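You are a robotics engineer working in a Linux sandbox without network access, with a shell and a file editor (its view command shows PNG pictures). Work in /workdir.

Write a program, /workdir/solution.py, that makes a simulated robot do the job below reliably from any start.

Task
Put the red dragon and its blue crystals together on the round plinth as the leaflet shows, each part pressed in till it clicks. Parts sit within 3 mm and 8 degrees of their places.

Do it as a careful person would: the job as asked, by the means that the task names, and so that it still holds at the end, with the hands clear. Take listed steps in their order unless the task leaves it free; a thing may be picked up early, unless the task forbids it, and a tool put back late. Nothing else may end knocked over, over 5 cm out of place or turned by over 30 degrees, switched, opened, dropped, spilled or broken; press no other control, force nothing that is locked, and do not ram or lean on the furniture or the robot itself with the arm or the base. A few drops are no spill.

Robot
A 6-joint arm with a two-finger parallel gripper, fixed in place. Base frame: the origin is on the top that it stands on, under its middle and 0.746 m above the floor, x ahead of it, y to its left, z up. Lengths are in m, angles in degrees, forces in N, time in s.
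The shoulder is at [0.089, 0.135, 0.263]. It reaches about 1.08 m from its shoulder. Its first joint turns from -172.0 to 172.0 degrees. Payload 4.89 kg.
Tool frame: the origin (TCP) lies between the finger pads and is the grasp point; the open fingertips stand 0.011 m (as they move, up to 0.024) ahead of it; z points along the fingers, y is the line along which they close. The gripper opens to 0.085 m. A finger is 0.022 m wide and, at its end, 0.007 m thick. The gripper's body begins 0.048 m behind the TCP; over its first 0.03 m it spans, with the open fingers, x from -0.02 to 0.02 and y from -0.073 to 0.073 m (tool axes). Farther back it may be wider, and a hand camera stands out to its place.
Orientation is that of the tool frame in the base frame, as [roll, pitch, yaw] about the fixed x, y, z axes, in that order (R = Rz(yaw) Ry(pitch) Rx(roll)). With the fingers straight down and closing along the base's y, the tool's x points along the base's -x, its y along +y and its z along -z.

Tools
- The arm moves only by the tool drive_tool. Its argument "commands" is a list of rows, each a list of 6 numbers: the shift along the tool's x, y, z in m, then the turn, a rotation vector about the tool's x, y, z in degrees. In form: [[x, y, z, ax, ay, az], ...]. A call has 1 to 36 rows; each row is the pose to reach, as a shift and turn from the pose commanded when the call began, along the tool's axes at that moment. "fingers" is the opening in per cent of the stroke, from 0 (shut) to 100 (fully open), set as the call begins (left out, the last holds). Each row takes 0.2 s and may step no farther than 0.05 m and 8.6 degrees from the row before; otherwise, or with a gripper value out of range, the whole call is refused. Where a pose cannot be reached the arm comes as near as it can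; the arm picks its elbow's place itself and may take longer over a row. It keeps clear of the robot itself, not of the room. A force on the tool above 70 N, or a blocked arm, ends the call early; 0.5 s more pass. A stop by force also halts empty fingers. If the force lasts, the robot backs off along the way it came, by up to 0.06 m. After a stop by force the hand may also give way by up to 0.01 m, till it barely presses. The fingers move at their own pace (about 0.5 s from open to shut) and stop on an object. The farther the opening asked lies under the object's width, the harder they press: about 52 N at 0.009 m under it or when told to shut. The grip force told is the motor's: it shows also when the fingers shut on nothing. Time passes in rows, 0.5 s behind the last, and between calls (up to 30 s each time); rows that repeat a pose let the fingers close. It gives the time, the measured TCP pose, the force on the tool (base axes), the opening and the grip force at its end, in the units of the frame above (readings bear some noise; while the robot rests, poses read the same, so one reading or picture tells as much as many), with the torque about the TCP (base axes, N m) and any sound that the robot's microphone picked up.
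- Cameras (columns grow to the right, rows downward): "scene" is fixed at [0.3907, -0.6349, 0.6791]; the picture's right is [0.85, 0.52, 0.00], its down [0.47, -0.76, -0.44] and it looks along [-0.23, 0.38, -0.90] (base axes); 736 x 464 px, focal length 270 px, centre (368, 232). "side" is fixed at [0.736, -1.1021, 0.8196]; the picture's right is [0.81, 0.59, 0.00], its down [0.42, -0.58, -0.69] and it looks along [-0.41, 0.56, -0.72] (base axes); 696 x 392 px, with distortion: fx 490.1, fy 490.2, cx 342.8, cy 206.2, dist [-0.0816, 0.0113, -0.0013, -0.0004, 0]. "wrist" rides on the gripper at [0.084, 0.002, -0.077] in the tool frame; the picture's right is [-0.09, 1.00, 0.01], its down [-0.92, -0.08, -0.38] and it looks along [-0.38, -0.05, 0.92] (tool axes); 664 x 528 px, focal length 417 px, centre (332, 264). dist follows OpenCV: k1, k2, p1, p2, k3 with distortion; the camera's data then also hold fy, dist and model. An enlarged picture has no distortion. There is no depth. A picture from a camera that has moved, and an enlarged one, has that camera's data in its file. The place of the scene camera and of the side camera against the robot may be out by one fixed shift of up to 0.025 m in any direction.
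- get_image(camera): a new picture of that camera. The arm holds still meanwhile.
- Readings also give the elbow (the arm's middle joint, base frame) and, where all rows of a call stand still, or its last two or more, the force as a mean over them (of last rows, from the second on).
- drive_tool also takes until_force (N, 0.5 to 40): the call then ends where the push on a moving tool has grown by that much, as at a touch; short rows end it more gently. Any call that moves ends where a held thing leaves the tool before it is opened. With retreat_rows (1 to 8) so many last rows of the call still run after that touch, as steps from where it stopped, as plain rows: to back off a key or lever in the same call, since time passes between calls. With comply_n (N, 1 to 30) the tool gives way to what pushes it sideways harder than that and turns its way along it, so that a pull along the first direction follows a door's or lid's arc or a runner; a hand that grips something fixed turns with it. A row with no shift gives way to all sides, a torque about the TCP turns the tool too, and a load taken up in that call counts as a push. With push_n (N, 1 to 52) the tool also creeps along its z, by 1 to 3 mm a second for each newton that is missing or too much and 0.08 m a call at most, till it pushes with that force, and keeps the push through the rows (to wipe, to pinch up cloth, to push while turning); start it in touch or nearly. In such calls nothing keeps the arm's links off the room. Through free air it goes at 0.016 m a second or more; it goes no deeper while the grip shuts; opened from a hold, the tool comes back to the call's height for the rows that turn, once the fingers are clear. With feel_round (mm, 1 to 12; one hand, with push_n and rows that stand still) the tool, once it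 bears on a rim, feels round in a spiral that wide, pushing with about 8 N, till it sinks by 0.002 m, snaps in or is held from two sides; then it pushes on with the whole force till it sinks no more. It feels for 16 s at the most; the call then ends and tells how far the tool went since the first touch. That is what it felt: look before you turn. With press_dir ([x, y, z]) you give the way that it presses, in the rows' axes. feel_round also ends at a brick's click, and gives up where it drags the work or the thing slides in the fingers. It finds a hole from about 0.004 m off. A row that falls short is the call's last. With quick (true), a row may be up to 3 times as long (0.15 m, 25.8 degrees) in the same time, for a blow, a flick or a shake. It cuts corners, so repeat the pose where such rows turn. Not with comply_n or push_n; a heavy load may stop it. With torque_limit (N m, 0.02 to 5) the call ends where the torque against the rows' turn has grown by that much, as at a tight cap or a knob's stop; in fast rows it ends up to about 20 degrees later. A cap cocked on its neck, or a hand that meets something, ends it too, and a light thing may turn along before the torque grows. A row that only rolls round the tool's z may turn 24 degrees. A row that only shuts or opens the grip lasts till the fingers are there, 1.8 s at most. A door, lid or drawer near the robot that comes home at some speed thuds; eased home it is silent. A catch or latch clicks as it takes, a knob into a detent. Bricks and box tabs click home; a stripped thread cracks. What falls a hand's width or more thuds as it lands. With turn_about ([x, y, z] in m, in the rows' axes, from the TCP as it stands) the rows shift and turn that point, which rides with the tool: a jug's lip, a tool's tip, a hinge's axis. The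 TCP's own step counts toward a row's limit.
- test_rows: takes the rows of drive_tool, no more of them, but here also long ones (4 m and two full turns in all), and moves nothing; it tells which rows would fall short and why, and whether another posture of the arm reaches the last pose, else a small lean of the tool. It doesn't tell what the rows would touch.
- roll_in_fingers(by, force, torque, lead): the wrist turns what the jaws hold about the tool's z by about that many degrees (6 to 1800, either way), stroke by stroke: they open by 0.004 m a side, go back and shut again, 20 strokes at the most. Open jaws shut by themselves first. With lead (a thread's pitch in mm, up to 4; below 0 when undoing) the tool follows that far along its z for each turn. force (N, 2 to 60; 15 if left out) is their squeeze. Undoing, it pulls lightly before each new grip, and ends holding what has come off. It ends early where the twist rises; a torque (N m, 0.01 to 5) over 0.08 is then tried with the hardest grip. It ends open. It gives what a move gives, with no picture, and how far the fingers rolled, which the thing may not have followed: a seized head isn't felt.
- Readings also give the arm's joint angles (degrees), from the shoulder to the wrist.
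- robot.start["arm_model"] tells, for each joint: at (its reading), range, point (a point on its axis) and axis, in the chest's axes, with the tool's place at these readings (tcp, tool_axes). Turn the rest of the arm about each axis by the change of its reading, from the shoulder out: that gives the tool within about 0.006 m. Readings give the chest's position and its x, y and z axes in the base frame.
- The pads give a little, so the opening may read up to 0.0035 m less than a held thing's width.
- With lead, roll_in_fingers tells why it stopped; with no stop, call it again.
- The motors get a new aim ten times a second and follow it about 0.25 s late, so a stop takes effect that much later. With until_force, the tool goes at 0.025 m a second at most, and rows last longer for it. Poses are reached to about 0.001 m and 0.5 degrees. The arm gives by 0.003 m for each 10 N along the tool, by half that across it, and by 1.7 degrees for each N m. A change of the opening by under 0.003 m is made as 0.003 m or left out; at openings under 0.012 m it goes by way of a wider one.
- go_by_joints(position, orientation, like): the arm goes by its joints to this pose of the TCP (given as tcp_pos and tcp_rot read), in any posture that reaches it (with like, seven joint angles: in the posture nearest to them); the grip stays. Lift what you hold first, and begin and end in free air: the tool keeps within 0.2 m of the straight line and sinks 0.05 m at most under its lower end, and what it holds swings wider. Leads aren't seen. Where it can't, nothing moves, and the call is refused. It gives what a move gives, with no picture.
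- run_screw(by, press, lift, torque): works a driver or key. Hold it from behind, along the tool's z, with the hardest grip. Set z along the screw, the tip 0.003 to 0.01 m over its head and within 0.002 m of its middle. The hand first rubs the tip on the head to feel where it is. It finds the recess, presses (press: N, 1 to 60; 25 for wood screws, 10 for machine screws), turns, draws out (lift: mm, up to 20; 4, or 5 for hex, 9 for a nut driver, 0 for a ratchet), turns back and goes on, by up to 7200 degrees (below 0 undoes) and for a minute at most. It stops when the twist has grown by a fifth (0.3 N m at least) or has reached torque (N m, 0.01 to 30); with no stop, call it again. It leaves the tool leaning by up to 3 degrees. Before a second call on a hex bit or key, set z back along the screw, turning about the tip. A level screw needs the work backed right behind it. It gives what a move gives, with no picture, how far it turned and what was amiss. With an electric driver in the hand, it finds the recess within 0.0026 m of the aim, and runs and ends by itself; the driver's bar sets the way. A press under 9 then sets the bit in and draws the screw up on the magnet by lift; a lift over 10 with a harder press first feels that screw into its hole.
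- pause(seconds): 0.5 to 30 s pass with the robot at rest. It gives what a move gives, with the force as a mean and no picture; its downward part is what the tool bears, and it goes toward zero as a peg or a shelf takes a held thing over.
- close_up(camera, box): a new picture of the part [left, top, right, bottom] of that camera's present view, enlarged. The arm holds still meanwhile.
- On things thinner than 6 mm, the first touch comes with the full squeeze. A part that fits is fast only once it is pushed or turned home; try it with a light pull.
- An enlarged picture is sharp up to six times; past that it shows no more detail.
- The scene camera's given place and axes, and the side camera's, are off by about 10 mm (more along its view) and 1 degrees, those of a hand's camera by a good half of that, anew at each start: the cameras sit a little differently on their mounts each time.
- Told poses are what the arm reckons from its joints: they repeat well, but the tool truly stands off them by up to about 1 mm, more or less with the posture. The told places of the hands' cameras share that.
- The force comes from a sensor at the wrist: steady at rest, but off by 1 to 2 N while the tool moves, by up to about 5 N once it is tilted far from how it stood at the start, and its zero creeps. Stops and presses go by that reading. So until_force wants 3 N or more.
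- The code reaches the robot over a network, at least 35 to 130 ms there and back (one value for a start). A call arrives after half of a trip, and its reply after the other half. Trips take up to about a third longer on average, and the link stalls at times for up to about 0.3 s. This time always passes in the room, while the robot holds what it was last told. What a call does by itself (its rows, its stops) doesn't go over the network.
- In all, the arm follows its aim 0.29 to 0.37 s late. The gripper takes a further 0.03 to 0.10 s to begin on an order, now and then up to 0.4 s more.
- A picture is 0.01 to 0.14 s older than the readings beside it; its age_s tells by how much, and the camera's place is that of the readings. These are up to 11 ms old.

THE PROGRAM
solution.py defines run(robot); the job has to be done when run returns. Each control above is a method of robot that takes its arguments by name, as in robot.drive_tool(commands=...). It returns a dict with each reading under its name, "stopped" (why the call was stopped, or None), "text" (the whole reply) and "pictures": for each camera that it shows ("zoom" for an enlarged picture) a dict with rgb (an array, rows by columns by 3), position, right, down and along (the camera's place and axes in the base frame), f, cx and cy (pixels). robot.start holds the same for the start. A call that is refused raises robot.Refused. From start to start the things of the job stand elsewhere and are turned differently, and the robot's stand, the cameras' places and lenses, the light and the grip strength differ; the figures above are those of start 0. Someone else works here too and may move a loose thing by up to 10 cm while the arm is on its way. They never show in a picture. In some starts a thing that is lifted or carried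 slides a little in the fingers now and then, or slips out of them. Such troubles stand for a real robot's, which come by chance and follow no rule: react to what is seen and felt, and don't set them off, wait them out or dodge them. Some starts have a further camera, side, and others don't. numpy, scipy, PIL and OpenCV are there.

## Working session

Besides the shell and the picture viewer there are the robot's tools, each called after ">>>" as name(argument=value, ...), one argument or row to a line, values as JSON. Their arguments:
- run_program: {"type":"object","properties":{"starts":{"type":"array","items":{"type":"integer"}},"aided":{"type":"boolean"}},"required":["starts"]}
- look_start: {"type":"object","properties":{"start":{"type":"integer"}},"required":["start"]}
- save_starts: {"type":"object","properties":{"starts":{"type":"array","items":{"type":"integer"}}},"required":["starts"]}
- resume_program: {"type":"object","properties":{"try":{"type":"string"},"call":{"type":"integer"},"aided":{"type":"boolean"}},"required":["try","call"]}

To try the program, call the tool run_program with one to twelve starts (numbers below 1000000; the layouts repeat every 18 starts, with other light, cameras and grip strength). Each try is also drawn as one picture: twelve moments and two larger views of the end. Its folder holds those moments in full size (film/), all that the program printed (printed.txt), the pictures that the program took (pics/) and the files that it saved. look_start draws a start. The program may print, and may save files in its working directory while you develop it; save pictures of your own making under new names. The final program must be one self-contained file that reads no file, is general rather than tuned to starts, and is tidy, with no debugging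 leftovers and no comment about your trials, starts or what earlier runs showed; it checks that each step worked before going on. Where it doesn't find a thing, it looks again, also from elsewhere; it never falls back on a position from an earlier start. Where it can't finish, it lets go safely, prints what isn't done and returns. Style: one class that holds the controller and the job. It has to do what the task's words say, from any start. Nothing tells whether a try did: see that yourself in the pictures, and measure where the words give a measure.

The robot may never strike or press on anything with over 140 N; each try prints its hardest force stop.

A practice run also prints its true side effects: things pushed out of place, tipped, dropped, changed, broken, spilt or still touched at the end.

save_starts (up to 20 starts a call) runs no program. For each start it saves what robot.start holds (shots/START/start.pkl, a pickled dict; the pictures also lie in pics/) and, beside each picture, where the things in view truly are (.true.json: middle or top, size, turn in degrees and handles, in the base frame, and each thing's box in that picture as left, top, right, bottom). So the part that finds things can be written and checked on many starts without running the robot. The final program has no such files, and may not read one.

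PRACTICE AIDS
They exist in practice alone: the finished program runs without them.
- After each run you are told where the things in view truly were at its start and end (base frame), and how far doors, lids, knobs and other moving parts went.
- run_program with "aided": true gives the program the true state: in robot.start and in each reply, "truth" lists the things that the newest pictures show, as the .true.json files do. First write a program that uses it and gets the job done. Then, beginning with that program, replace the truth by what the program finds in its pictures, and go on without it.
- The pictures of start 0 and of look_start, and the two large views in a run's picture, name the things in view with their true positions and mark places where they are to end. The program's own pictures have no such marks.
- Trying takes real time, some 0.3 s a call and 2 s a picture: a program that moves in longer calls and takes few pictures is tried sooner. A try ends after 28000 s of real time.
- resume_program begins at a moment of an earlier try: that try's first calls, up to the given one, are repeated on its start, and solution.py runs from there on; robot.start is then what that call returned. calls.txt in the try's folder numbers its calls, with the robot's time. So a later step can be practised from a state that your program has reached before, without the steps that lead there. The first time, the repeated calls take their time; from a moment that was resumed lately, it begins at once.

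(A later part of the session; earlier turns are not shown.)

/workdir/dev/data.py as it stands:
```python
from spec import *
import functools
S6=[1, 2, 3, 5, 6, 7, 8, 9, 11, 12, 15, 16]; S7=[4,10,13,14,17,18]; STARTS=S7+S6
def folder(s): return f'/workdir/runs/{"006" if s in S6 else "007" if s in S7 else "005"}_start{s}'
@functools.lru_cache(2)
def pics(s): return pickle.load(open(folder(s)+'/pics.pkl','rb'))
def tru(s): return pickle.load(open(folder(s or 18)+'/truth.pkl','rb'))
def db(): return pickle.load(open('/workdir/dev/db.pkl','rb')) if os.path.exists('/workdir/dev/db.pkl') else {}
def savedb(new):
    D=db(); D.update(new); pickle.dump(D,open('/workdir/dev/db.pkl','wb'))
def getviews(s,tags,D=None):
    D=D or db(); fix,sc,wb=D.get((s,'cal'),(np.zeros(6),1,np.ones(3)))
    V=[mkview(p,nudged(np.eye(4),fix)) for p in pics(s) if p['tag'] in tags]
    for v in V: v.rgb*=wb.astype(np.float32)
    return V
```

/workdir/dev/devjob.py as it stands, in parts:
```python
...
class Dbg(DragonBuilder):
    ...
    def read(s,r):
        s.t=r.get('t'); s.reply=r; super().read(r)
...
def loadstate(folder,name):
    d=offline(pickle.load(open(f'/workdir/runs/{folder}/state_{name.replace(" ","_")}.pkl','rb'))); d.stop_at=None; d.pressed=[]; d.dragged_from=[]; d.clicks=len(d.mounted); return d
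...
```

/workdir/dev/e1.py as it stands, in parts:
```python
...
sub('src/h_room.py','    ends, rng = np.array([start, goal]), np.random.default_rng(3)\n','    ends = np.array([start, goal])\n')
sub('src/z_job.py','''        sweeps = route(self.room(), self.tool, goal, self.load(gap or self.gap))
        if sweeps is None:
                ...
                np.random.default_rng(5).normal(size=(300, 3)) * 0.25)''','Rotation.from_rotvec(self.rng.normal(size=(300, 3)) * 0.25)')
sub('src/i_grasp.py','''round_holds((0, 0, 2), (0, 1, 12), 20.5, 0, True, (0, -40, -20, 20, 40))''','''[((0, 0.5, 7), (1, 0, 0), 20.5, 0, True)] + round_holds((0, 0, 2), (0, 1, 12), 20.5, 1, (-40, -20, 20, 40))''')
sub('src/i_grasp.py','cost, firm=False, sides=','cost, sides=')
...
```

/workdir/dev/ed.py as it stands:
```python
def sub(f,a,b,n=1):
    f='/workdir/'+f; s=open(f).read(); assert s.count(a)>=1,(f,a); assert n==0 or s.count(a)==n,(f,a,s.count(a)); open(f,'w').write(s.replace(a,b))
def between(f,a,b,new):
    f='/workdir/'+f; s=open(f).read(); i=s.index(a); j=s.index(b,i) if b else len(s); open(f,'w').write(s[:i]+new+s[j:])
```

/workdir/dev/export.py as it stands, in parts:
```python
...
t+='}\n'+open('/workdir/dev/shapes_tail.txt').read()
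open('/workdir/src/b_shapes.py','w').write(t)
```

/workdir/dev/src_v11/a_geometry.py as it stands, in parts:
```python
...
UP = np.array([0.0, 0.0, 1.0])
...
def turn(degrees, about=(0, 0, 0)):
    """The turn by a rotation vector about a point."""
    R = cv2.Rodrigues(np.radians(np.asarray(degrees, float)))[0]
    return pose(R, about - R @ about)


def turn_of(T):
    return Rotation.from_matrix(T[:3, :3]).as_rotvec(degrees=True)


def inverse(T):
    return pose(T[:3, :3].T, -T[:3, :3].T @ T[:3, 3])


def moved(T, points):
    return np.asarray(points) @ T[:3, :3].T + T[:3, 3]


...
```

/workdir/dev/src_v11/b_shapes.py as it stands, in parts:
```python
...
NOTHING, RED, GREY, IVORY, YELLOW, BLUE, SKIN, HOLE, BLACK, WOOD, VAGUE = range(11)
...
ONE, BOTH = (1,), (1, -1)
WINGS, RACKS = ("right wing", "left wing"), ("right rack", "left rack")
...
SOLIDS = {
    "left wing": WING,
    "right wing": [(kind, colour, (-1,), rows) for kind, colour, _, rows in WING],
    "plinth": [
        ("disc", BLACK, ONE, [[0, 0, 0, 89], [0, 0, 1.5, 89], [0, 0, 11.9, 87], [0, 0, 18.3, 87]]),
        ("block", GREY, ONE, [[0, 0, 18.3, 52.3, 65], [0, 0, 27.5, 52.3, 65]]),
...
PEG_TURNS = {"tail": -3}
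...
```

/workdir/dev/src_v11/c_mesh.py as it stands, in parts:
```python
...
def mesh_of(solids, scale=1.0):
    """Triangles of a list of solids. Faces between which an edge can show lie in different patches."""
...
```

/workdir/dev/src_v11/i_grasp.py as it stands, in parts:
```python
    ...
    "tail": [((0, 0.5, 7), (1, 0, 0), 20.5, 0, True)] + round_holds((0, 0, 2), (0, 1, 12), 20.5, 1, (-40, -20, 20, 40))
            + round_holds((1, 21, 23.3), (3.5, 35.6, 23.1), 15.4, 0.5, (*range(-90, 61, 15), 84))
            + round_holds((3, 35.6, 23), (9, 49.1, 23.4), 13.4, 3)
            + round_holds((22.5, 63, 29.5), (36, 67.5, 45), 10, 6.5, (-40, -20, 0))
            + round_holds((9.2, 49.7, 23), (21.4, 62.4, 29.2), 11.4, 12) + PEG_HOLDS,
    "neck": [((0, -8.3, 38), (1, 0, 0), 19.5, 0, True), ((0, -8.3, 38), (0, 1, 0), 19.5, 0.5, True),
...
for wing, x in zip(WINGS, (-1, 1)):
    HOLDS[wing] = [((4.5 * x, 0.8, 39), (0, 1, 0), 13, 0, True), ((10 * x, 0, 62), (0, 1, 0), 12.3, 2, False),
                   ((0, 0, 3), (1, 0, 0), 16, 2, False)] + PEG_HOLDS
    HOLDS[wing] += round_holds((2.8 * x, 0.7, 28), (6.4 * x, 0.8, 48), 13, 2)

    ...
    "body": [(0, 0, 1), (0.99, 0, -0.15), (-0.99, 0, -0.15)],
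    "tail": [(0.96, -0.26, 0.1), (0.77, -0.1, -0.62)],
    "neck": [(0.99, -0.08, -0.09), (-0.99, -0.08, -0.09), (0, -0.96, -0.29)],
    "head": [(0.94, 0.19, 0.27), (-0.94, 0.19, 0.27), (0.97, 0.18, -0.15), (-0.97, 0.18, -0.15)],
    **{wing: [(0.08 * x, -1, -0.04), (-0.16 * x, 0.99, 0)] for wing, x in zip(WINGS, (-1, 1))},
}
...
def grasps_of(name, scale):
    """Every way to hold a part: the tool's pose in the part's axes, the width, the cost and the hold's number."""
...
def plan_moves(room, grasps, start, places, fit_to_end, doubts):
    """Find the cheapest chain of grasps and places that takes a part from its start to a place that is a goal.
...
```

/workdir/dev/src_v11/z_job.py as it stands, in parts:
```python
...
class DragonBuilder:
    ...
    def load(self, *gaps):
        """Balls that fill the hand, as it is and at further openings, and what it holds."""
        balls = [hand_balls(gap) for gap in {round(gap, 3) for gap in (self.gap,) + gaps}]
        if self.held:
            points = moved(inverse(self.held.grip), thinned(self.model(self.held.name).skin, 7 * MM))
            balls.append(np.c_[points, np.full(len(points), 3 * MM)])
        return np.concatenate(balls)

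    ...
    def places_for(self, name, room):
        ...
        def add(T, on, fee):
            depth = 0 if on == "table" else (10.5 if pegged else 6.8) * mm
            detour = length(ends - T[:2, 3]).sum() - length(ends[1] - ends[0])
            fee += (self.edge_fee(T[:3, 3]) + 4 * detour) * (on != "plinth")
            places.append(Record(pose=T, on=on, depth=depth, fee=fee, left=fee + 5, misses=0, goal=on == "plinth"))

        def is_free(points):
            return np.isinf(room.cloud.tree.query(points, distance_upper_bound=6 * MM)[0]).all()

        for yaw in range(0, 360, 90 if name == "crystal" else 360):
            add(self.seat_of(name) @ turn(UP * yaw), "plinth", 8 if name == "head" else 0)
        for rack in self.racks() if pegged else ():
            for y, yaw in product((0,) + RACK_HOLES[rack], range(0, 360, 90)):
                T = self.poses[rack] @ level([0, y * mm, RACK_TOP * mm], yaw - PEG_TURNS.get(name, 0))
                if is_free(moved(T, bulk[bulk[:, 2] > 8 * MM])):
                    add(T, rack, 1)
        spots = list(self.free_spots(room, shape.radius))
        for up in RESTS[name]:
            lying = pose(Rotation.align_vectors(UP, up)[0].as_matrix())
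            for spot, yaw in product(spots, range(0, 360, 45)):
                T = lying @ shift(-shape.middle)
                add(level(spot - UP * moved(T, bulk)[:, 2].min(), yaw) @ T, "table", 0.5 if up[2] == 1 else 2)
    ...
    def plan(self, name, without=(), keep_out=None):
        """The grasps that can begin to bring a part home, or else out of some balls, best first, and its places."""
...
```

```bash
cd /workdir; sed -n 1,133p src/b_shapes.py; cat dev/lg.sh; ls runs/054_start321
```

```text
# ---------------------------------------------------------------- the kit, in mm at full size

# A solid is a kind, a colour, the sides (x or -x) that it stands on, and cross-sections: x, y, z and half widths.
NOTHING, RED, GREY, IVORY, YELLOW, BLUE, SKIN, HOLE, BLACK, WOOD, VAGUE = range(11)
PAINTS = (RED, SKIN, BLUE, YELLOW, IVORY)
ONE, BOTH = (1,), (1, -1)
WINGS, RACKS = ("right wing", "left wing"), ("right rack", "left rack")
WING = [
    ("block", GREY, ONE, [[0, 0, -10.5, 2.1, 2.1], [0, 0, -8.9, 3.7, 3.7], [0, 0, 0, 3.7, 3.7]]),
    ("stack", RED, ONE, [[0, 0, 0, 8.3], [0.7, 0, 11.1, 7.4]]),
    ("tube", RED, ONE, [[0.2, 0.1, 7, 6.9], [4.1, 0.9, 37, 6.1], [11, -0.1, 66, 5.8]]),
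    ("ball", RED, ONE, [[11.9, -0.4, 69.7, 6.4, 6.3, 6.5]]),
    ("cone", IVORY, ONE, [[12.6, 0.6, 71, 3.1], [9.7, -2.8, 82.3, 0.2]]),
    ("tube", RED, ONE, [[11.9, -0.4, 69.7, 3.3], [38.4, 1.8, 88.9, 2.3], [65.7, 4.1, 103.7, 1.1]]),
    ("tube", RED, ONE, [[11.9, -0.4, 69.7, 3.3], [58.8, 4.8, 73.8, 2.3], [109.5, 10.7, 73, 1.2]]),
    ("tube", RED, ONE, [[11.9, -0.4, 69.7, 3.2], [58, 6.9, 51.4, 2.2], [101.9, 14, 29, 1.1]]),
    ("tube", RED, ONE, [[11.9, -0.4, 69.7, 3.3], [34, 4.6, 42.5, 2.2], [56.3, 9.8, 9.6, 1.1]]),
    ("sheet", SKIN, ONE, [[11.9, -0.4, 69.7], [65.7, 4.1, 103.7], [69.4, 5, 92], [82, 7.2, 81.5], [109.5, 10.7, 73],
                          [95, 10, 60.5], [92, 11, 48], [96, 12.6, 37.5], [101.9, 14, 29], [81.8, 11.4, 29.8],
                          [67.5, 9.8, 26], [59.3, 9.5, 17.5], [56.3, 9.8, 9.6], [42.9, 7.4, 16.6], [29.2, 5.1, 19.8],
                          [18, 3.5, 19], [4, 1.8, 11]]),
]
SOLIDS = {
    "left wing": WING,
    "right wing": [(kind, colour, (-1,), rows) for kind, colour, _, rows in WING],
    "plinth": [
        ("disc", BLACK, ONE, [[0, 0, 0, 89], [0, 0, 1.5, 89], [0, 0, 11.9, 87], [0, 0, 18.3, 87]]),
        ("block", GREY, ONE, [[0, 0, 18.3, 52.3, 65], [0, 0, 27.5, 52.3, 65]]),
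        ("block", HOLE, ONE, [[0, 8.4, 27, 30, 44.6], [0, 8.4, 27.52, 30, 44.6]]),
        ("block", HOLE, ONE, [[37.7, -51.3, 27, 11.1, 11.1], [37.7, -51.3, 27.52, 11.1, 11.1]]),
        ("block", VAGUE, BOTH, [[60, 0, 18.3, 11.5, 55], [58, 0, 29, 10, 53]]),
        ("block", VAGUE, ONE, [[0, 71, 18.3, 38, 8], [0, 71, 25.5, 36, 6]]),
        ("block", VAGUE, ONE, [[0, -71, 18.3, 38, 8], [0, -71, 25.5, 36, 6]]),
    ],
    "crystal": [
        ("block", GREY, ONE, [[0, 0, 0, 8.9, 8.9], [0, 0, 1.6, 10.5, 10.5], [0, 0, 16.3, 10.5, 10.5],
                              [0, 0, 17.9, 8.9, 8.9]]),
        ("cone", BLUE, ONE, [[0, 0, 17, 5.6], [0, 0, 44.2, 5.6], [0, 0, 50.3, 0.1]]),
        ("cone", BLUE, BOTH, [[5.1, 0, 17, 3.5], [7.4, 0, 29.7, 3.5], [8, 0, 35.5, 0.1]]),
        ("cone", BLUE, ONE, [[0, 5.1, 17, 3.5], [0, 7.4, 29.7, 3.5], [0, 8, 35.5, 0.1]]),
        ("cone", BLUE, ONE, [[0, -5.1, 17, 3.5], [0, -7.4, 29.7, 3.5], [0, -8, 35.5, 0.1]]),
    ],
    "body": [
        ("block", GREY, ONE, [[0, 0, 0, 27.6, 42.4], [0, 0, 1.6, 29.2, 44], [0, 0, 9.5, 29.2, 44]]),
        ("tube", RED, ONE, [[0, -48.1, 50.3, 5.8, 6.6], [0, -38, 49.7, 15.9, 15.2], [0, -20, 48.1, 20.4, 20.6],
                            [0, 2, 45.5, 18, 18], [0, 24, 43, 17.1, 17.2], [0, 40, 41.1, 12.1, 12.9],
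                            [0, 49.2, 40, 6.2, 6.1]]),
        ("stack", RED, ONE, [[0, -31.3, 50, 15.1], [0, -31.4, 75.6, 11.9]]),
        ("stack", RED, BOTH, [[6.4, -2.4, 46, 11], [14.7, -2.1, 58, 9.5], [14.7, -2.1, 71.4, 8.4]]),
        ("stack", RED, ONE, [[0, 36.6, 43, 11.6], [0, 35.5, 60.9, 10.4]]),
        ("block", HOLE, ONE, [[0, -31.4, 75.1, 3.9, 3.9], [0, -31.4, 75.62, 3.9, 3.9]]),
        ("block", HOLE, BOTH, [[14.7, -2.1, 70.9, 3.9, 3.9], [14.7, -2.1, 71.42, 3.9, 3.9]]),
        ("block", HOLE, ONE, [[0, 35.5, 60.4, 3.9, 3.9], [0, 35.5, 60.92, 3.9, 3.9]]),
        ("tube", RED, BOTH, [[14.6, -23.1, 43.9, 9.4], [20.4, -17.9, 34.2, 7.4], [22.5, -20, 21.9, 5.7],
                             [19.9, -28.4, 11.7, 4.8]]),
        ("tube", RED, BOTH, [[13.6, 29.1, 37.8, 10.5], [19.8, 15.7, 32, 8.5], [21.9, 17.5, 21.4, 6.5],
                             [21.1, 28.7, 12.2, 4.2]]),
        ("ball", RED, BOTH, [[19.9, -31.3, 12.7, 6.2, 7.6, 3.8]]),
        ("ball", RED, BOTH, [[21, 25.6, 12.6, 6, 7.6, 3.6]]),
        ("cone", IVORY, ONE, [[0, 11.3, 59.1, 2.6], [0, 14.8, 67.7, 0.2]]),
        ("cone", IVORY, ONE, [[0, 18.1, 58, 3.1], [0, 22.2, 67.6, 0.2]]),
        ("ball", YELLOW, ONE, [[0, -43.9, 45.1, 10.3, 7.3, 4.7]]),
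        ("ball", YELLOW, ONE, [[0, -39.3, 38.6, 9, 5.6, 4]]),
        ("ball", YELLOW, ONE, [[0, -28.5, 32.8, 10.3, 7, 4.4]]),
        ("ball", YELLOW, ONE, [[0, -5.3, 30.1, 10, 6.6, 3.7]]),
        ("ball", YELLOW, ONE, [[0, 6.2, 30.4, 9.9, 6.4, 4.1]]),
    ],
    "tail": [
        ("block", GREY, ONE, [[0, 0, -10.5, 2.1, 2.1], [0, 0, -8.9, 3.7, 3.7], [0, 0, 0, 3.7, 3.7]]),
        ("stack", RED, ONE, [[0, 0, 0, 10.5], [0.2, 3.3, 14.7, 9.9]]),
        ("tube", RED, ONE, [[0, 0.9, 11.6, 9], [0.5, 8.1, 19.6, 8.6], [1, 20.9, 23.3, 7.8], [3.5, 35.6, 23.1, 6.8],
                            [9.6, 49.1, 23.6, 5.8], [21.9, 61.8, 30.1, 4.6], [35.3, 66.3, 45.8, 3.3],
                            [38, 61.9, 59.3, 2.2]]),
        ("cone", IVORY, ONE, [[37, 61.8, 56.1, 0.5, 0.5], [38.2, 61.6, 61.9, 6.7, 2], [38.7, 58.7, 74.8, 0.1, 0.1]]),
        ("cone", IVORY, ONE, [[0.6, 8.3, 26.4, 2.1], [1, 10, 32.6, 0.3]]),
        ("cone", IVORY, ONE, [[0.7, 18, 29, 2.1], [1.5, 19.6, 35.2, 0.3]]),
        ("cone", IVORY, ONE, [[2.1, 28.9, 28.8, 2.1], [2.5, 30.4, 34.9, 0.3]]),
        ("cone", IVORY, ONE, [[4.9, 39.7, 27.4, 2.1], [5.5, 41.4, 33.9, 0.3]]),
        ("cone", IVORY, ONE, [[10.2, 49.5, 27.2, 2.1], [10.8, 51.6, 34.1, 0.3]]),
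    ],
    "neck": [
        ("block", GREY, ONE, [[0, 0, -10.5, 2.1, 2.1], [0, 0, -8.9, 3.7, 3.7], [0, 0, 0, 3.7, 3.7]]),
        ("stack", RED, ONE, [[0, 0, 0, 12], [0, -1, 11.6, 11.3], [0, -4.6, 23.1, 10.5], [0, -8.2, 34.7, 9.9],
                             [0, -8.4, 46.2, 9.4]]),
        ("block", HOLE, ONE, [[0, -8.4, 45.7, 3.9, 3.9], [0, -8.4, 46.22, 3.9, 3.9]]),
        ("ball", YELLOW, ONE, [[0, -9, 14.6, 6.9, 4.7, 5.2]]),
        ("ball", YELLOW, ONE, [[0, -11.7, 23.2, 6.9, 4.7, 5.2]]),
        ("ball", YELLOW, ONE, [[0, -14.4, 31.5, 6.9, 4.7, 5.2]]),
        ("ball", YELLOW, ONE, [[0, -15.3, 39.8, 6.9, 4.7, 5.2]]),
        ("cone", IVORY, ONE, [[0, 9.3, 6.5, 1.8], [0, 13.9, 9, 0.2]]),
        ("cone", IVORY, ONE, [[0, 8.5, 15.5, 1.8], [0, 12.7, 17.3, 0.2]]),
        ("cone", IVORY, ONE, [[0, 5.6, 23.7, 1.8], [0, 10.2, 25.7, 0.2]]),
        ("cone", IVORY, ONE, [[0, 2.5, 31.8, 1.8], [0, 6.3, 32.9, 0.2]]),
        ("cone", IVORY, ONE, [[0, 0.7, 39.5, 1.8], [0, 6.5, 42.5, 0.2]]),
    ],
    "head": [
        ("block", GREY, ONE, [[0, 0, -10.5, 2.1, 2.1], [0, 0, -8.9, 3.7, 3.7], [0, 0, 0, 3.7, 3.7]]),
        ("stack", RED, ONE, [[0, 0, 0, 9.4], [0, -0.7, 10, 10.4]]),
        ("ball", RED, ONE, [[0, -4.2, 14.6, 12.5, 15.6, 11.6]]),
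        ("tube", RED, ONE, [[0, -8, 15.5, 9.9, 10.5], [0, -25, 15.9, 7.6, 7.6], [0, -44, 13.7, 5.4, 5.2]]),
        ("ball", RED, ONE, [[0, -42.9, 14.7, 5.8, 4, 4.6]]),
        ("tube", YELLOW, ONE, [[0, -7, 9.3, 6.7, 6.9], [0, -22, 6.3, 5, 5], [0, -38.9, 3.8, 2.9, 2.9]]),
        ("tube", IVORY, BOTH, [[6.3, 1, 22, 3.7], [9.5, 11.5, 28.2, 2.6], [10.5, 20, 39.9, 0.4]]),
        ("cone", IVORY, BOTH, [[9.4, 4.2, 12.6, 2.2], [12.8, 11.8, 13.8, 0.2]]),
        ("ball", YELLOW, BOTH, [[9.1, -14.7, 19.4, 2.5, 2.4, 2.4]]),
        ("ball", RED, BOTH, [[7.8, -13.7, 22.4, 3, 5, 1.7]]),
        ("cone", IVORY, BOTH, [[3.7, -41.9, 11.1, 1.3], [4.5, -41.9, 6.6, 0.2]]),
        ("cone", IVORY, BOTH, [[3.7, -37.7, 11.7, 1.4], [4.4, -37.7, 6.6, 0.2]]),
        ("cone", IVORY, BOTH, [[4.2, -31.4, 10.9, 1.1], [4.2, -31.5, 6.8, 0.2]]),
        ("cone", IVORY, BOTH, [[4, -25.2, 12, 1.3], [4.5, -25.2, 7.2, 0.2]]),
    ],
}
PEG_TURNS = {"tail": -3}

# A rack's origin is on the table under its wing; its other holes are free to stand a part in.
RACK_TOP, RACK_ENDS = 24.7, {"right rack": 23, "left rack": 33.3}
RACK_HOLES = {"right rack": (-179,), "left rack": (-89.5, -179)}
for rack in RACKS:
    SOLIDS[rack] = [("block", WOOD, ONE, [[0, -89.5, z, 18, 89.5 + RACK_ENDS[rack]] for z in (0, RACK_TOP)])] + [
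        ("block", HOLE, ONE, [[0, y, RACK_TOP + z, 3.9, 3.9] for z in (-0.5, 0.02)]) for y in RACK_HOLES[rack]]
SOLIDS["leaflet"] = [("block", IVORY, ONE, [[0, 0, 0, 212, 97], [0, 95, 268, 212, 2]])]
# Only the leaflet's lower part stands out against what is behind it.
LEAFLET_OUTLINE = [("block", IVORY, ONE, [[0, 0, 0, 212, 97], [0, 38, 107, 212, 59]]),
                   ("block", VAGUE, ONE, [[0, 38, 107, 212, 59], [0, 95, 268, 212, 2]])]
POLE = (-100, -160)
SOLIDS["stand"] = [("block", BLACK, ONE, [[6, -32, 0, 146, 183], [6, -32, 100, 146, 183]]),
                   ("disc", BLACK, ONE, [[*POLE, 100, 45], [*POLE, 130, 30], [*POLE, 300, 30]]),
                   ("disc", BLACK, ONE, [[60, 0, 100, 80], [60, 0, 340, 70]])]

# The leaflet's steps, with each part's place on the plinth; every part sits with the plinth's axes.
SEATS = {"crystal": (37.7, -51.3, 20.7), "body": (0, 8.4, 20.7), "tail": (0, 43.9, 81.6),
         "right wing": (-14.65, 6.3, 92.1), "left wing": (14.65, 6.3, 92.1), "neck": (0, -23, 96.3),
         "head": (0, -31.4, 142.5)}
#!/bin/bash
# compact log: press lines are summarised
python3 - "$@" <<'PY'
import sys,re,numpy as np
pat=sys.argv[2] if len(sys.argv)>2 else '.'
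P=[]
def flush():
    global P
    if P:
        a=np.array([[float(x) for x in re.findall(r'-?\d+\.?\d*',l.split('press')[1])] for l in P])
        l=f"    press n{len(a)} strokes {int(121-a[-1,0])//3} h {a[0,3]}->{a[-1,3]} xy {a[-1,1:3]} maxlat {np.hypot(a[:,4],a[:,5]).max():.1f} maxz {a[:,6].max()}"
        if re.search(pat,l): print(l)
    P=[]
for l in open(f'/workdir/runs/{sys.argv[1]}/log.txt'):
    if '] press ' in l: P.append(l); continue
    if 'heard' not in l: flush()
    if re.search(pat,l): print(l.rstrip()[:170])
flush()
PY
calls.txt
film
film.png
log.txt
printed.txt
solution.py
state_body.pkl
state_crystal.pkl
state_head.pkl
state_left_wing.pkl
state_neck.pkl
state_right_wing.pkl
state_tail.pkl
```

```bash
cd /workdir/dev; ls ../shots | head -30 | tr '\n' ' '; ls ../shots/1/pics; python3 - <<'EOF'
from devjob import *
import json,glob,re
for s in (1,2,7,12):
    t=tru(s); sc=db()[s,'cal'][1]
    print(s,round(sc,3),{k:(np.round(np.array(v['size'])/sc*1000,1).tolist(),v['yaw']) for k,v in t.items() if k in('tail','wing','wing2','plinth')})
for n in ('left wing','tail'):
    for y in (-3,-2,-1,0,1,2,3):
        P=moved(turn(UP*y),mesh_of(SOLIDS[n]).points)*1000; print(n,y,np.ptp(P,axis=0).round(1),((P.max(0)+P.min(0))/2).round(1))
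# wing heading against rack heading in saved states
for f in sorted(glob.glob('/workdir/runs/0[56]4_*/state_crystal.pkl')):
    st=pickle.load(open(f,'rb')); P=st['poses']
    if all(r in P for r in RACKS): print(f[14:27],[ (turn_of(inverse(P[r])@P[w])).round(1).tolist() for w,r in zip(WINGS,RACKS)])
EOF
```

```text
0 1 10 11 12 13 14 15 16 17 18 19 2 20 21 3 36 37 4 42 47 5 6 7 8 80 9 000_scene.json
000_scene.png
000_scene.true.json
000_side.json
000_side.png
000_side.true.json
000_wrist.json
000_wrist.png
000_wrist.true.json
1 0.903 {'plinth': ([178.3, 178.3, 28.8], 104.0), 'tail': ([52.1, 80.9, 86.4], 13.0), 'wing': ([119.6, 21.0, 114.1], 129.0), 'wing2': ([119.6, 21.0, 114.1], 129.0)}
2 0.929 {'plinth': ([177.6, 177.6, 29.1], 123.0), 'tail': ([52.8, 80.7, 86.1], -10.0), 'wing': ([119.5, 21.5, 114.1], 140.0), 'wing2': ([119.5, 20.5, 114.1], 140.0)}
7 0.906 {'plinth': ([177.8, 177.8, 28.7], -61.0), 'tail': ([51.9, 80.6, 86.1], -26.0), 'wing': ([119.3, 21.0, 113.7], -50.0), 'wing2': ([119.3, 21.0, 113.7], -50.0)}
12 0.993 {'plinth': ([178.2, 178.2, 29.2], -100.0), 'tail': ([52.4, 81.6, 86.6], 163.0), 'wing': ([119.8, 21.1, 114.8], 93.0), 'wing2': ([119.8, 21.1, 114.8], 93.0)}
left wing -3 [118.3  18.  115.2] [50.9  0.7 47.1]
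left wing -2 [118.2  19.8 115.2] [50.8  1.6 47.1]
left wing -1 [118.1  21.6 115.2] [50.7  2.5 47.1]
left wing 0 [117.9  23.4 115.2] [50.7  3.4 47.1]
left wing 1 [117.8  25.1 115.2] [50.6  4.3 47.1]
left wing 2 [117.5  26.9 115.2] [50.5  5.2 47.1]
left wing 3 [117.3  28.7 115.2] [50.4  6.  47.1]
tail -3 [58.5 78.4 85.3] [18.8 28.7 32.2]
tail -2 [57.5 79.  85.3] [18.3 29.  32.2]
tail -1 [56.4 79.6 85.3] [17.7 29.3 32.2]
tail 0 [55.4 80.1 85.3] [17.2 29.6 32.2]
tail 1 [54.3 80.7 85.3] [16.6 29.8 32.2]
tail 2 [53.2 81.3 85.3] [16.1 30.1 32.2]
tail 3 [52.1 81.8 85.3] [15.6 30.4 32.2]
054_start321/ [[-0.7, -2.5, 1.7], [-0.7, 2.6, -1.5]]
054_start322/ [[-0.7, -2.3, 1.6], [-0.5, 2.4, -1.6]]
054_start323/ [[-0.5, -2.3, 1.3], [-0.6, 2.4, -1.4]]
054_start324/ [[-0.8, -2.3, 1.7], [-0.7, 2.6, -1.6]]
054_start325/ [[-0.9, -2.3, 1.7], [-0.6, 2.7, -1.5]]
054_start326/ [[-0.6, -2.4, 1.5], [-0.5, 2.4, -1.6]]
054_start327/ [[-0.6, -2.5, 1.5], [-0.5, 2.3, -1.6]]
054_start328/ [[-0.9, -2.5, 1.7], [-0.7, 2.3, -1.6]]
054_start329/ [[-0.8, -2.4, 1.7], [-0.5, 2.4, -1.6]]
054_start330/ [[-0.7, -2.6, 1.7], [-0.6, 2.3, -1.6]]
054_start331/ [[-0.7, -2.4, 1.5], [-0.6, 2.4, -1.6]]
054_start332/ [[-0.7, -2.6, 1.4], [-0.5, 2.5, -1.5]]
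064_start313/ [[-0.8, -2.5, 1.8], [-0.7, 2.3, -1.5]]
064_start324/ [[-0.8, -2.3, 1.7], [-0.6, 2.5, -1.7]]
064_start328/ [[-0.6, -2.7, 1.6], [-0.6, 2.1, -1.5]]
064_start336/ [[-0.7, -2.4, 1.5], [-0.7, 2.5, -1.6]]
064_start338/ [[-0.7, -2.6, 1.7], [-0.5, 2.3, -1.6]]
064_start345/ [[-0.8, -2.5, 1.5], [-0.6, 2.4, -1.6]]
064_start346/ [[-0.7, -2.7, 1.5], [-0.8, 2.4, -1.5]]
064_start347/ [[-0.6, -2.4, 1.4], [-0.6, 2.4, -1.5]]
064_start348/ [[-0.8, -2.4, 1.6], [-0.7, 2.2, -1.6]]
064_start349/ [[-0.9, -2.4, 1.6], [-0.8, 2.4, -1.6]]
064_start350/ [[-0.7, -2.4, 1.6], [-0.6, 2.4, -1.6]]
064_start354/ [[-0.7, -2.4, 1.5], [-0.6, 2.5, -1.6]]
```

```bash
cd /workdir; for n in tail "right wing" "left wing"; do echo "== $n"; for d in runs/054_* runs/064_*; do grep -h "SEATED $n" $d/log.txt | tail -1 | sed 's/.*SEATED//' | tr '\n' ' '; grep -B4 "SEATED $n" $d/log.txt | grep TRUE | tail -1 | sed 's/.*->//' | tr '\n' ' '; grep -B4 "SEATED body" $d/log.txt | grep "TRUE dragon body" | tail -1 | sed 's/.*\]//' | tr '\n' ' '; echo; done; done
```

```text
== tail
 tail 3 [ 0.2 -0.3 -0.2] [ 0.3 -0.2 0.8]  [ 0.292 -0.53 0.107] -92.0 0  -90.0 0 
 tail 3 [ 0. -0.2 -0.2] [ 0.1 -0.4 -1.1]  [ 0.198 -0.58 0.103] -127.0 0  -124.0 0 
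 tail 3 [ 0.1 -0. -0.2] [ 0.3 -0.5 0.5]  [ 0.284 -0.597 0.105] -34.0 0  -32.0 0 
 tail 3 [ 0. -0.2 0. ] [ 0.1 -0.4 1.6]  [ 0.107 -0.599 0.109] 158.0 0  158.0 0 
 tail 3 [-0.1 -0.1 -0. ] [ 0.2 -0.2 0.2]  [ 0.46 -0.373 0.104] 102.0 0  104.0 0 
 tail 3 [ 0. -0. 0.4] [ 0.2 -0.6 -1.3]  [ 0.417 -0.251 0.106] 120.0 0  123.0 0 
 tail 3 [ 0.2 -0.3 0.2] [ 0.5 -0.4 0.4]  [0.534 0.151 0.098] 176.0 0  179.0 0 
 tail 3 [ 0. -0. -0.1] [ 0.4 -0.7 0.3]  [ 0.083 -0.505 0.102] -17.0 0  -15.0 0 
 tail 3 [ 0.1 -0.3 -0.3] [ 0.3 -0.6 0.2]  [ 0.143 -0.516 0.099] 61.0 0  63.0 0 
 tail 3 [0. 0.5 0.6] [ 0.1 -0.6 -0.1]  [0.504 0.101 0.118] 152.0 0  155.0 0 
 tail 3 [ 0. -0.2 0. ] [ 0.1 -0.4 0.5]  [ 0.502 -0.403 0.095] -64.0 0  -62.0 0 
 tail 3 [-0. -0.1 -0.1] [ 0.1 -0.5 0.3]  [ 0.067 -0.493 0.109] -3.0 0  0.0 0 
 tail 3 [ 0.3 -0.1 -0.3] [ 0. -0.3 0.1]  [ 0.502 -0.403 0.095] -64.0 0  -62.0 0 
 tail 3 [ 0.2 -0.1 0.1] [ 0.1 -0.5 -0.4]  [ 0.106 -0.597 0.108] 155.0 0  158.0 0 
 tail 3 [0.1 0.3 0.8] [ 0.4 -0.7 1. ]  [ 0.083 -0.506 0.103] -16.0 0  -15.0 0 
 tail 3 [ 0.1 -0. 0. ] [ 0.3 -0.4 -0.1]  [ 0.368 -0.519 0.112] -103.0 0  -100.0 0 
 tail 3 [-0.1 -0.1 0.2] [ 0.4 -0.4 1.3]  [ 0.136 -0.551 0.104] 101.0 0  103.0 0 
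 tail 3 [ 0.3 -0.2 0.2] [ 0.2 -0.5 1. ]  [0.534 0.151 0.098] 177.0 0  179.0 0 
 tail 3 [ 0. -0. -0.3] [ 0.1 -0.6 1.3]  [ 0.083 -0.507 0.103] -17.0 0  -15.0 0 
 tail 3 [ 0.2 -0.2 -0.2] [ 0.2 -0.8 0.1]  [ 0.145 -0.517 0.101] 62.0 0  64.0 0 
 tail 3 [0. 0.2 0.1] [ 0.1 -0.5 -0.2]  [0.504 0.101 0.118] 153.0 0  155.0 0 
 tail 3 [ 0.3 -0.2 0.1] [ 0.1 -0.3 0.1]  [ 0.502 -0.403 0.095] -64.0 0  -62.0 0 
 tail 3 [ 0.1 -0.1 -0.2] [ 0.3 -0.5 0.4]  [ 0.067 -0.493 0.109] -3.0 0  0.0 0 
 tail 3 [ 0.1 -0.1 0.1] [ 0.2 -0.5 -1.5]  [ 0.365 -0.52 0.112] -104.0 0  -100.0 0 
== right wing
 right wing 4 [ 0.3 0.2 -0.7] [-0.4 -0.5 -0.3]  [ 0.23 -0.447 0.13 ] -92.0 0  -90.0 0 
 right wing 4 [ 0.4 0.2 -0.8] [-0.4 -0.6 -2.4]  [ 0.194 -0.48 0.126] -128.0 0  -124.0 0 
 right wing 4 [ 0.4 0.2 -0.3] [-0.6 -0.6 -0.7]  [ 0.185 -0.607 0.127] -34.0 0  -32.0 0 
 right wing 4 [ 0.8 0.2 -0.7] [-0.4 -0.6 -0.8]  [ 0.207 -0.571 0.132] 156.0 0  158.0 0 
 right wing 4 [ 0.4 0.1 -0.3] [-0.5 -0.7 -0.3]  [ 0.534 -0.432 0.125] 102.0 0  104.0 0 
 right wing 4 [ 0.2 0. -0.4] [-0.4 -0.7 -2.6]  [ 0.507 -0.285 0.127] 119.0 0  123.0 0 
 right wing 4 [ 0.2 0.1 -0.4] [-0.4 -0.6 -1.2]  [0.611 0.206 0.119] 176.0 0  179.0 0 
 right wing 4 [ 0.5 -0.1 -1. ] [-0.4 -0.6 -0.4]  [-0.006 -0.542 0.125] -17.0 0  -15.0 0 
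 right wing 4 [ 0.3 0.2 -0.9] [-0.4 -0.6 -0. ]  [ 0.161 -0.609 0.122] 62.0 0  63.0 0 
 right wing 4 [ 0.3 0.1 -0.8] [-0.6 -0.7 0. ]  [0.609 0.125 0.142] 153.0 0  155.0 0 
 right wing 4 [ 0.3 0.1 -0.5] [-0.5 -0.6 -0.1]  [ 0.416 -0.364 0.117] -63.0 0  -62.0 0 
 right wing 4 [ 0.4 0.1 -0.8] [-0.5 -0.6 0.2]  [-0.017 -0.558 0.133] -1.0 0  0.0 0 
 right wing 4 [ 0.3 0.1 -0.5] [-0.4 -0.6 -0.3]  [ 0.416 -0.365 0.117] -63.0 0  -62.0 0 
 right wing 4 [ 0.4 0.2 -0.6] [-0.4 -0.7 0.3]  [ 0.206 -0.57 0.132] 157.0 0  158.0 0 
 right wing 4 [ 0.4 0.1 -0.3] [-0.4 -0.6 -0.2]  [-0.006 -0.544 0.125] -16.0 0  -15.0 0 
 right wing 4 [ 0.3 0.3 -0.5] [-0.5 -0.6 -2.8]  [ 0.323 -0.427 0.136] -104.0 0  -100.0 0 
 right wing 4 [ 0.3 0.1 -0.3] [-0.4 -0.7 -1.7]  [ 0.21 -0.614 0.126] 100.0 0  103.0 0 
 right wing 4 [ 0.3 0.1 -0.1] [-0.7 -0.7 -2.1]  [0.611 0.206 0.119] 175.0 0  179.0 0 
 right wing 4 [ 0.4 0.4 -0.4] [-0.5 -0.8 -0.2]  [-0.006 -0.543 0.125] -17.0 0  -15.0 0 
 right wing 4 [ 0.2 0.2 -0.7] [-0.4 -0.6 -0.4]  [ 0.163 -0.609 0.122] 62.0 0  64.0 0 
 right wing 4 [ 0.2 0.2 -0.4] [-0.5 -0.7 -0.2]  [0.609 0.124 0.142] 153.0 0  155.0 0 
 right wing 4 [ 0.3 0.1 -0.4] [-0.5 -0.6 -0.6]  [ 0.416 -0.364 0.117] -64.0 0  -62.0 0 
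 right wing 4 [ 0.5 0.4 -0.6] [-0.5 -0.7 -0.2]  [-0.017 -0.557 0.133] -2.0 0  0.0 0 
 right wing 4 [ 0.3 0.3 -0.3] [-0.6 -0.8 -1.7]  [ 0.32 -0.427 0.136] -104.0 0  -100.0 0 
== left wing
 left wing 5 [-0.3 0.1 -0.3] [-0.4 0.7 -0. ]  [ 0.229 -0.578 0.13 ] -88.0 0  -90.0 0 
 left wing 5 [-0.6 0.5 -0.4] [-0.4 0.7 -0.2]  [ 0.12 -0.585 0.126] -123.0 0  -124.0 0 
 left wing 5 [-0.1 0.3 -0.3] [-0.5 0.7 0.3]  [ 0.292 -0.673 0.127] -29.0 0  -32.0 0 
 left wing 5 [ 0.1 0. -0.5] [-0.4 0.8 -0.1]  [ 0.085 -0.521 0.132] 160.0 0  158.0 0 
 left wing 5 [-0.2 0.1 -0.3] [-0.5 0.6 -0.1]  [ 0.505 -0.316 0.125] 106.0 0  104.0 0 
 left wing 5 [-0.4 0.2 -0.7] [-0.5 0.6 0.1]  [ 0.442 -0.181 0.127] 124.0 0  123.0 0 
 left wing 5 [-0.4 0. -0.2] [-0.5 0.7 0.2]  [0.491 0.21 0.119] -180.0 0  179.0 0 
 left wing 5 [-0.5 0.1 -0.8] [-0.4 0.7 -0.1]  [ 0.112 -0.574 0.125] -13.0 0  -15.0 0 
 left wing 5 [-0.3 0.1 -0.7] [-0.4 0.7 0. ]  [ 0.215 -0.502 0.122] 65.0 0  63.0 0 
 left wing 5 [-0.4 0.3 -1. ] [-0.5 0.5 0.2]  [0.485 0.182 0.142] 157.0 0  155.0 0 
 left wing 5 [-0.1 0. -0.4] [-0.5 0.7 -0.2]  [ 0.473 -0.469 0.117] -60.0 0  -62.0 0 
 left wing 5 [-0.5 0.2 -0.7] [-0.5 0.6 0.3]  [ 0.117 -0.557 0.133] 2.0 0  0.0 0 
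 left wing 5 [-0. 0. -0.5] [-0.4 0.6 -4.6]  [ 0.47 -0.472 0.117] -64.0 0  -62.0 0 
 left wing 5 [-0.4 0.3 -0.5] [-0.3 0.7 -0.5]  [ 0.084 -0.52 0.132] 159.0 0  158.0 0 
 -15.0 0 
 left wing 5 [-0.3 0.3 -0.7] [-0.4 0.6 0. ]  [ 0.297 -0.556 0.136] -99.0 0  -100.0 0 
 103.0 0 
 left wing 5 [-0.4 0.1 -0.3] [-0.6 0.6 0.3]  [0.491 0.21 0.119] -179.0 0  179.0 0 
 left wing 5 [-0.6 0. -1.1] [-0.3 0.6 0.3]  [ 0.112 -0.575 0.125] -13.0 0  -15.0 0 
 left wing 5 [-0.3 0.1 -0.6] [-0.5 0.6 -0.1]  [ 0.216 -0.502 0.122] 65.0 0  64.0 0 
 left wing 5 [-0.3 0.2 -0.5] [-0.5 0.5 -0. ]  [0.486 0.182 0.142] 157.0 0  155.0 0 
 left wing 5 [-0.2 0.1 -0.2] [-0.6 0.7 0.5]  [ 0.473 -0.469 0.117] -59.0 0  -62.0 0 
 left wing 5 [-0.5 0.1 -0.7] [-0.4 0.7 -0.2]  [ 0.117 -0.558 0.133] 1.0 0  0.0 0 
 left wing 5 [-0.5 0.4 -0.7] [-0.5 0.5 -0.3]  [ 0.295 -0.556 0.136] -99.0 0  -100.0 0 
```

```bash
cd /workdir; rm -rf runs/066*/pics; ls runs/*/state_tail.pkl | wc -l; cat > dev/t70.py <<'EOF'
from devjob import *
import glob
new=sys.argv[1]=='new'
FIX={'left wing':turn([-0.45,0.65,0])@turn([0,0,-1.65]),'right wing':turn([-0.45,-0.65,0])@turn([0,0,1.65]),'tail':turn([0.2,-0.5,0])@turn([0,0,2.5])}
seen=set()
for f in sorted(glob.glob('/workdir/runs/0[56]*/state_tail.pkl'),reverse=True):
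    fo=f.split('/')[3]; k=int(fo.split('start')[1])%18
    if k in seen: continue
    seen.add(k); out=[]
    for name in FIX:
        d=loadstate(fo,name); d.log=lambda *a:None
        if name not in d.poses: continue
        if new:
            for n in FIX:
                if n in d.poses and n not in d.mounted: d.poses[n]=d.poses[n]@inverse(FIX[n])
        g,p=d.plan(name); out.append((round(float(g[0].cost),1),int(grasps_of(name,d.scale).hold[g[0].number]),[p[j].on[:5] for j in plan_moves.chain]) if g else None)
    print(k,fo,out,flush=True)
EOF
cd dev; timeout 500 python3 t70.py old > /tmp/old70.txt; cat /tmp/old70.txt
```

```text
32
12 064_start354 [(0.8, 0, ['plint']), (2.5, 0, ['plint']), (30.0, 39, ['table', 'plint', 'plint'])]
8 064_start350 [(9.2, 11, ['right', 'plint']), (2.0, 0, ['plint']), (14.1, 16, ['plint', 'plint'])]
7 064_start349 [(2.2, 0, ['plint']), (0.4, 0, ['plint']), (17.5, 7, ['right', 'plint', 'plint'])]
6 064_start348 [(1.2, 0, ['plint']), (2.2, 0, ['plint']), (7.4, 8, ['plint', 'plint'])]
5 064_start347 [(1.0, 0, ['plint']), (2.5, 0, ['plint']), (19.5, 26, ['right', 'plint'])]
4 064_start346 [(1.1, 0, ['plint']), (2.5, 0, ['plint']), (14.9, 27, ['plint', 'plint'])]
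3 064_start345 [(0.4, 0, ['plint']), (2.2, 0, ['plint']), (40.4, 34, ['table', 'plint', 'plint'])]
14 064_start338 [(0.4, 0, ['plint']), (2.4, 0, ['plint']), (28.9, 32, ['left ', 'plint'])]
0 064_start324 [(1.0, 0, ['plint']), (2.4, 0, ['plint']), (18.5, 27, ['left ', 'plint'])]
2 054_start326 [(0.4, 0, ['plint']), (2.2, 0, ['plint']), (27.7, 16, ['table', 'plint', 'plint'])]
1 054_start325 [(0.7, 0, ['plint']), (1.4, 0, ['plint']), (32.8, 39, ['table', 'plint', 'plint'])]
17 054_start323 [(1.5, 0, ['plint']), (2.3, 0, ['plint']), (15.1, 26, ['plint', 'plint'])]
16 054_start322 [(1.4, 0, ['plint']), (2.5, 0, ['plint']), (15.2, 16, ['plint', 'plint'])]
15 054_start321 [(7.4, 0, ['plint']), (1.7, 0, ['plint']), (11.1, 16, ['plint', 'plint'])]
```

```bash
cd /workdir/dev; cat > /tmp/e5.py <<'EOF'
import sys,re; sys.path.insert(0,'/workdir/dev')
from devjob import turn,np
W=(turn([-0.45,0.65,0])@turn([0,0,-1.65]))[:3,:3]; T=(turn([0.2,-0.5,0])@turn([0,0,2.5]))[:3,:3]
num=r'-?\d+\.?\d*'
def fmt(x,n=1):
    x=round(float(x),n)+0.0
    return str(int(x)) if x==int(x) else str(x)
def rot(text,R,op='\\[',n=1):
    return re.sub(rf'({op})({num}), ({num}), ({num})',lambda m:m[1]+', '.join(fmt(x,n) for x in R@[float(m[k]) for k in (2,3,4)]),text)
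f='/workdir/src/b_shapes.py'; s=open(f).read()
i=s.index('    ("stack", RED, ONE, [[0, 0, 0, 8.3]'); j=s.index('SOLIDS = {'); s=s[:i]+rot(s[i:j],W)+s[j:]
i=s.index('        ("stack", RED, ONE, [[0, 0, 0, 10.5]'); j=s.index('    "neck": ['); s=s[:i]+rot(s[i:j],T)+s[j:]
s=s.replace('PEG_TURNS = {"tail": -3}\n','')
open(f,'w').write(s)
for p in [(0,.5,7),(0,0,2),(0,1,12),(1,21,23.3),(3.5,35.6,23.1),(3,35.6,23),(9,49.1,23.4),(22.5,63,29.5),(36,67.5,45),(9.2,49.7,23),(21.4,62.4,29.2)]: print(p,(T@p).round(1))
for p in [(4.5,.8,39),(10,0,62),(2.8,.7,28),(6.4,.8,48)]: print(p,(W@p).round(1))
for p in [(.96,-.26,.1),(.77,-.1,-.62)]: print(p,(T@p).round(2))
for p in [(.08,-1,-.04),(-.16,.99,0)]: print(p,(W@p).round(2))
EOF
python3 /tmp/e5.py; diff ../src/b_shapes.py src_v11/b_shapes.py | grep '^<'
```

```text
(0, 0.5, 7) [-0.1  0.5  7. ]
(0, 0, 2) [-0. -0.  2.]
(0, 1, 12) [-0.1  1.  12. ]
(1, 21, 23.3) [-0.1 20.9 23.4]
(3.5, 35.6, 23.1) [ 1.7 35.6 23.2]
(3, 35.6, 23) [ 1.2 35.6 23.1]
(9, 49.1, 23.4) [ 6.6 49.4 23.6]
(22.5, 63, 29.5) [19.5 63.8 29.9]
(36, 67.5, 45) [32.6 68.8 45.5]
(9.2, 49.7, 23) [ 6.8 50.  23.2]
(21.4, 62.4, 29.2) [18.4 63.2 29.6]
(4.5, 0.8, 39) [ 5.   1.  38.9]
(10, 0, 62) [10.7  0.2 61.9]
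(2.8, 0.7, 28) [ 3.1  0.8 28. ]
(6.4, 0.8, 48) [ 7.   1.  47.9]
(0.96, -0.26, 0.1) [ 0.97 -0.22  0.11]
(0.77, -0.1, -0.62) [ 0.78 -0.06 -0.61]
(0.08, -1, -0.04) [ 0.05 -1.   -0.03]
(-0.16, 0.99, 0) [-0.13  0.99 -0.01]
<     ("stack", RED, ONE, [[0, 0, 0, 8.3], [0.8, 0.1, 11.1, 7.4]]),
<     ("tube", RED, ONE, [[0.3, 0.1, 7, 6.9], [4.5, 1.1, 36.9, 6.1], [11.7, 0.1, 65.9, 5.8]]),
<     ("ball", RED, ONE, [[12.7, -0.2, 69.6, 6.4, 6.3, 6.5]]),
<     ("cone", IVORY, ONE, [[13.4, 0.8, 70.8, 3.1], [10.5, -2.4, 82.2, 0.2]]),
<     ("tube", RED, ONE, [[12.7, -0.2, 69.6, 3.3], [39.4, 1.4, 88.5, 2.3], [67, 3, 102.9, 1.1]]),
<     ("tube", RED, ONE, [[12.7, -0.2, 69.6, 3.3], [59.7, 3.7, 73.1, 2.3], [110.6, 8.1, 71.7, 1.2]]),
<     ("tube", RED, ONE, [[12.7, -0.2, 69.6, 3.2], [58.8, 5.6, 50.7, 2.2], [102.6, 11.3, 27.8, 1.1]]),
<     ("tube", RED, ONE, [[12.7, -0.2, 69.6, 3.3], [34.6, 4, 42.1, 2.2], [56.7, 8.2, 8.9, 1.1]]),
<     ("sheet", SKIN, ONE, [[12.7, -0.2, 69.6], [67, 3, 102.9], [70.6, 3.7, 91.2], [83.1, 5.5, 80.5], [110.6, 8.1, 71.7],
<                           [95.9, 7.7, 59.4], [92.8, 8.7, 46.9], [96.7, 10.1, 36.3], [102.6, 11.3, 27.8], [82.4, 9.3, 28.8],
<                           [68, 8.1, 25.2], [59.7, 7.9, 16.8], [56.7, 8.2, 8.9], [43.3, 6.3, 16.1], [29.6, 4.4, 19.4],
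<                           [18.3, 3.1, 18.8], [4.2, 1.8, 10.9]]),
<         ("stack", RED, ONE, [[0, 0, 0, 10.5], [-0.1, 3.3, 14.7, 9.9]]),
<         ("tube", RED, ONE, [[-0.1, 0.9, 11.6, 9], [0, 8, 19.6, 8.6], [-0.1, 20.8, 23.4, 7.8], [1.7, 35.6, 23.2, 6.8],
<                             [7.2, 49.4, 23.8, 5.8], [18.9, 62.6, 30.5, 4.6], [32, 67.6, 46.3, 3.3],
<                             [34.7, 63.3, 59.8, 2.2]]),
<         ("cone", IVORY, ONE, [[33.8, 63.2, 56.6, 0.5, 0.5], [34.9, 63, 62.4, 6.7, 2], [35.4, 60.1, 75.3, 0.1, 0.1]]),
<         ("cone", IVORY, ONE, [[0, 8.2, 26.4, 2.1], [0.3, 9.9, 32.6, 0.3]]),
<         ("cone", IVORY, ONE, [[-0.3, 17.9, 29.1, 2.1], [0.3, 19.5, 35.3, 0.3]]),
<         ("cone", IVORY, ONE, [[0.6, 28.9, 28.9, 2.1], [0.9, 30.4, 35, 0.3]]),
<         ("cone", IVORY, ONE, [[2.9, 39.8, 27.6, 2.1], [3.4, 41.5, 34.1, 0.3]]),
<         ("cone", IVORY, ONE, [[7.8, 49.8, 27.4, 2.1], [8.2, 51.9, 34.4, 0.3]]),
```

```bash
cd /workdir/dev; cat > /tmp/e6.py <<'EOF'
import sys; sys.path.insert(0,'/workdir/dev')
from ed import *
f='src/i_grasp.py'
sub(f,"(1, 21, 23.3), (3.5, 35.6, 23.1)","(-0.1, 20.9, 23.4), (1.7, 35.6, 23.2)")
sub(f,"(3, 35.6, 23), (9, 49.1, 23.4)","(1.2, 35.6, 23.1), (6.6, 49.4, 23.6)")
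sub(f,"(22.5, 63, 29.5), (36, 67.5, 45)","(19.5, 63.8, 29.9), (32.6, 68.8, 45.5)")
sub(f,"(9.2, 49.7, 23), (21.4, 62.4, 29.2)","(6.8, 50, 23.2), (18.4, 63.2, 29.6)")
sub(f,"(4.5 * x, 0.8, 39)","(5 * x, 1, 39)")
sub(f,"(10 * x, 0, 62)","(10.7 * x, 0.2, 62)")
sub(f,"(2.8 * x, 0.7, 28), (6.4 * x, 0.8, 48)","(3.1 * x, 0.8, 28), (7 * x, 1, 48)")
sub(f,"(0.96, -0.26, 0.1), (0.77, -0.1, -0.62)","(0.97, -0.22, 0.11), (0.78, -0.06, -0.61)")
sub(f,"(0.08 * x, -1, -0.04), (-0.16 * x, 0.99, 0)","(0.05 * x, -1, -0.03), (-0.13 * x, 0.99, -0.01)")
sub('src/z_job.py',"yaw - PEG_TURNS.get(name, 0))","yaw)")
between('src/b_shapes.py','    ("sheet", SKIN','\n]\nSOLIDS','''    ("sheet", SKIN, ONE, [[12.7, -0.2, 69.6], [67, 3, 102.9], [70.6, 3.7, 91.2], [83.1, 5.5, 80.5], [110.6, 8.1, 71.7],
                          [95.9, 7.7, 59.4], [92.8, 8.7, 46.9], [96.7, 10.1, 36.3], [102.6, 11.3, 27.8],
                          [82.4, 9.3, 28.8], [68, 8.1, 25.2], [59.7, 7.9, 16.8], [56.7, 8.2, 8.9], [43.3, 6.3, 16.1],
                          [29.6, 4.4, 19.4], [18.3, 3.1, 18.8], [4.2, 1.8, 10.9]]),''')
EOF
python3 /tmp/e6.py; grep -rn PEG_TURNS ../src; timeout 560 python3 t70.py new
```

```text
12 064_start354 [(0.8, 0, ['plint']), (2.5, 0, ['plint']), (29.9, 39, ['table', 'plint', 'plint'])]
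8 064_start350 [(8.3, 0, ['right', 'plint']), (2.3, 0, ['plint']), (14.1, 16, ['plint', 'plint'])]
7 064_start349 [(2.2, 0, ['plint']), (0.4, 0, ['plint']), (17.5, 7, ['right', 'plint', 'plint'])]
6 064_start348 [(1.2, 0, ['plint']), (2.2, 0, ['plint']), (7.5, 8, ['plint', 'plint'])]
5 064_start347 [(0.9, 0, ['plint']), (2.5, 0, ['plint']), (19.5, 26, ['right', 'plint'])]
4 064_start346 [(1.1, 0, ['plint']), (2.9, 0, ['plint']), (14.9, 27, ['plint', 'plint'])]
3 064_start345 [(0.4, 0, ['plint']), (2.2, 0, ['plint']), (38.2, 34, ['table', 'plint', 'plint'])]
14 064_start338 [(0.4, 0, ['plint']), (2.4, 0, ['plint']), (29.1, 32, ['left ', 'plint'])]
0 064_start324 [(1.0, 0, ['plint']), (2.4, 0, ['plint']), (18.5, 27, ['left ', 'plint'])]
2 054_start326 [(0.4, 0, ['plint']), (2.2, 0, ['plint']), (27.1, 16, ['table', 'plint', 'plint'])]
1 054_start325 [(0.7, 0, ['plint']), (1.7, 0, ['plint']), (32.6, 39, ['table', 'plint', 'plint'])]
17 054_start323 [(1.4, 0, ['plint']), (2.3, 0, ['plint']), (15.2, 26, ['plint', 'plint'])]
16 054_start322 [(1.4, 0, ['plint']), (2.5, 0, ['plint']), (17.4, 27, ['plint', 'plint'])]
15 054_start321 [(7.6, 0, ['plint']), (2.1, 0, ['plint']), (11.0, 16, ['plint', 'plint'])]
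```

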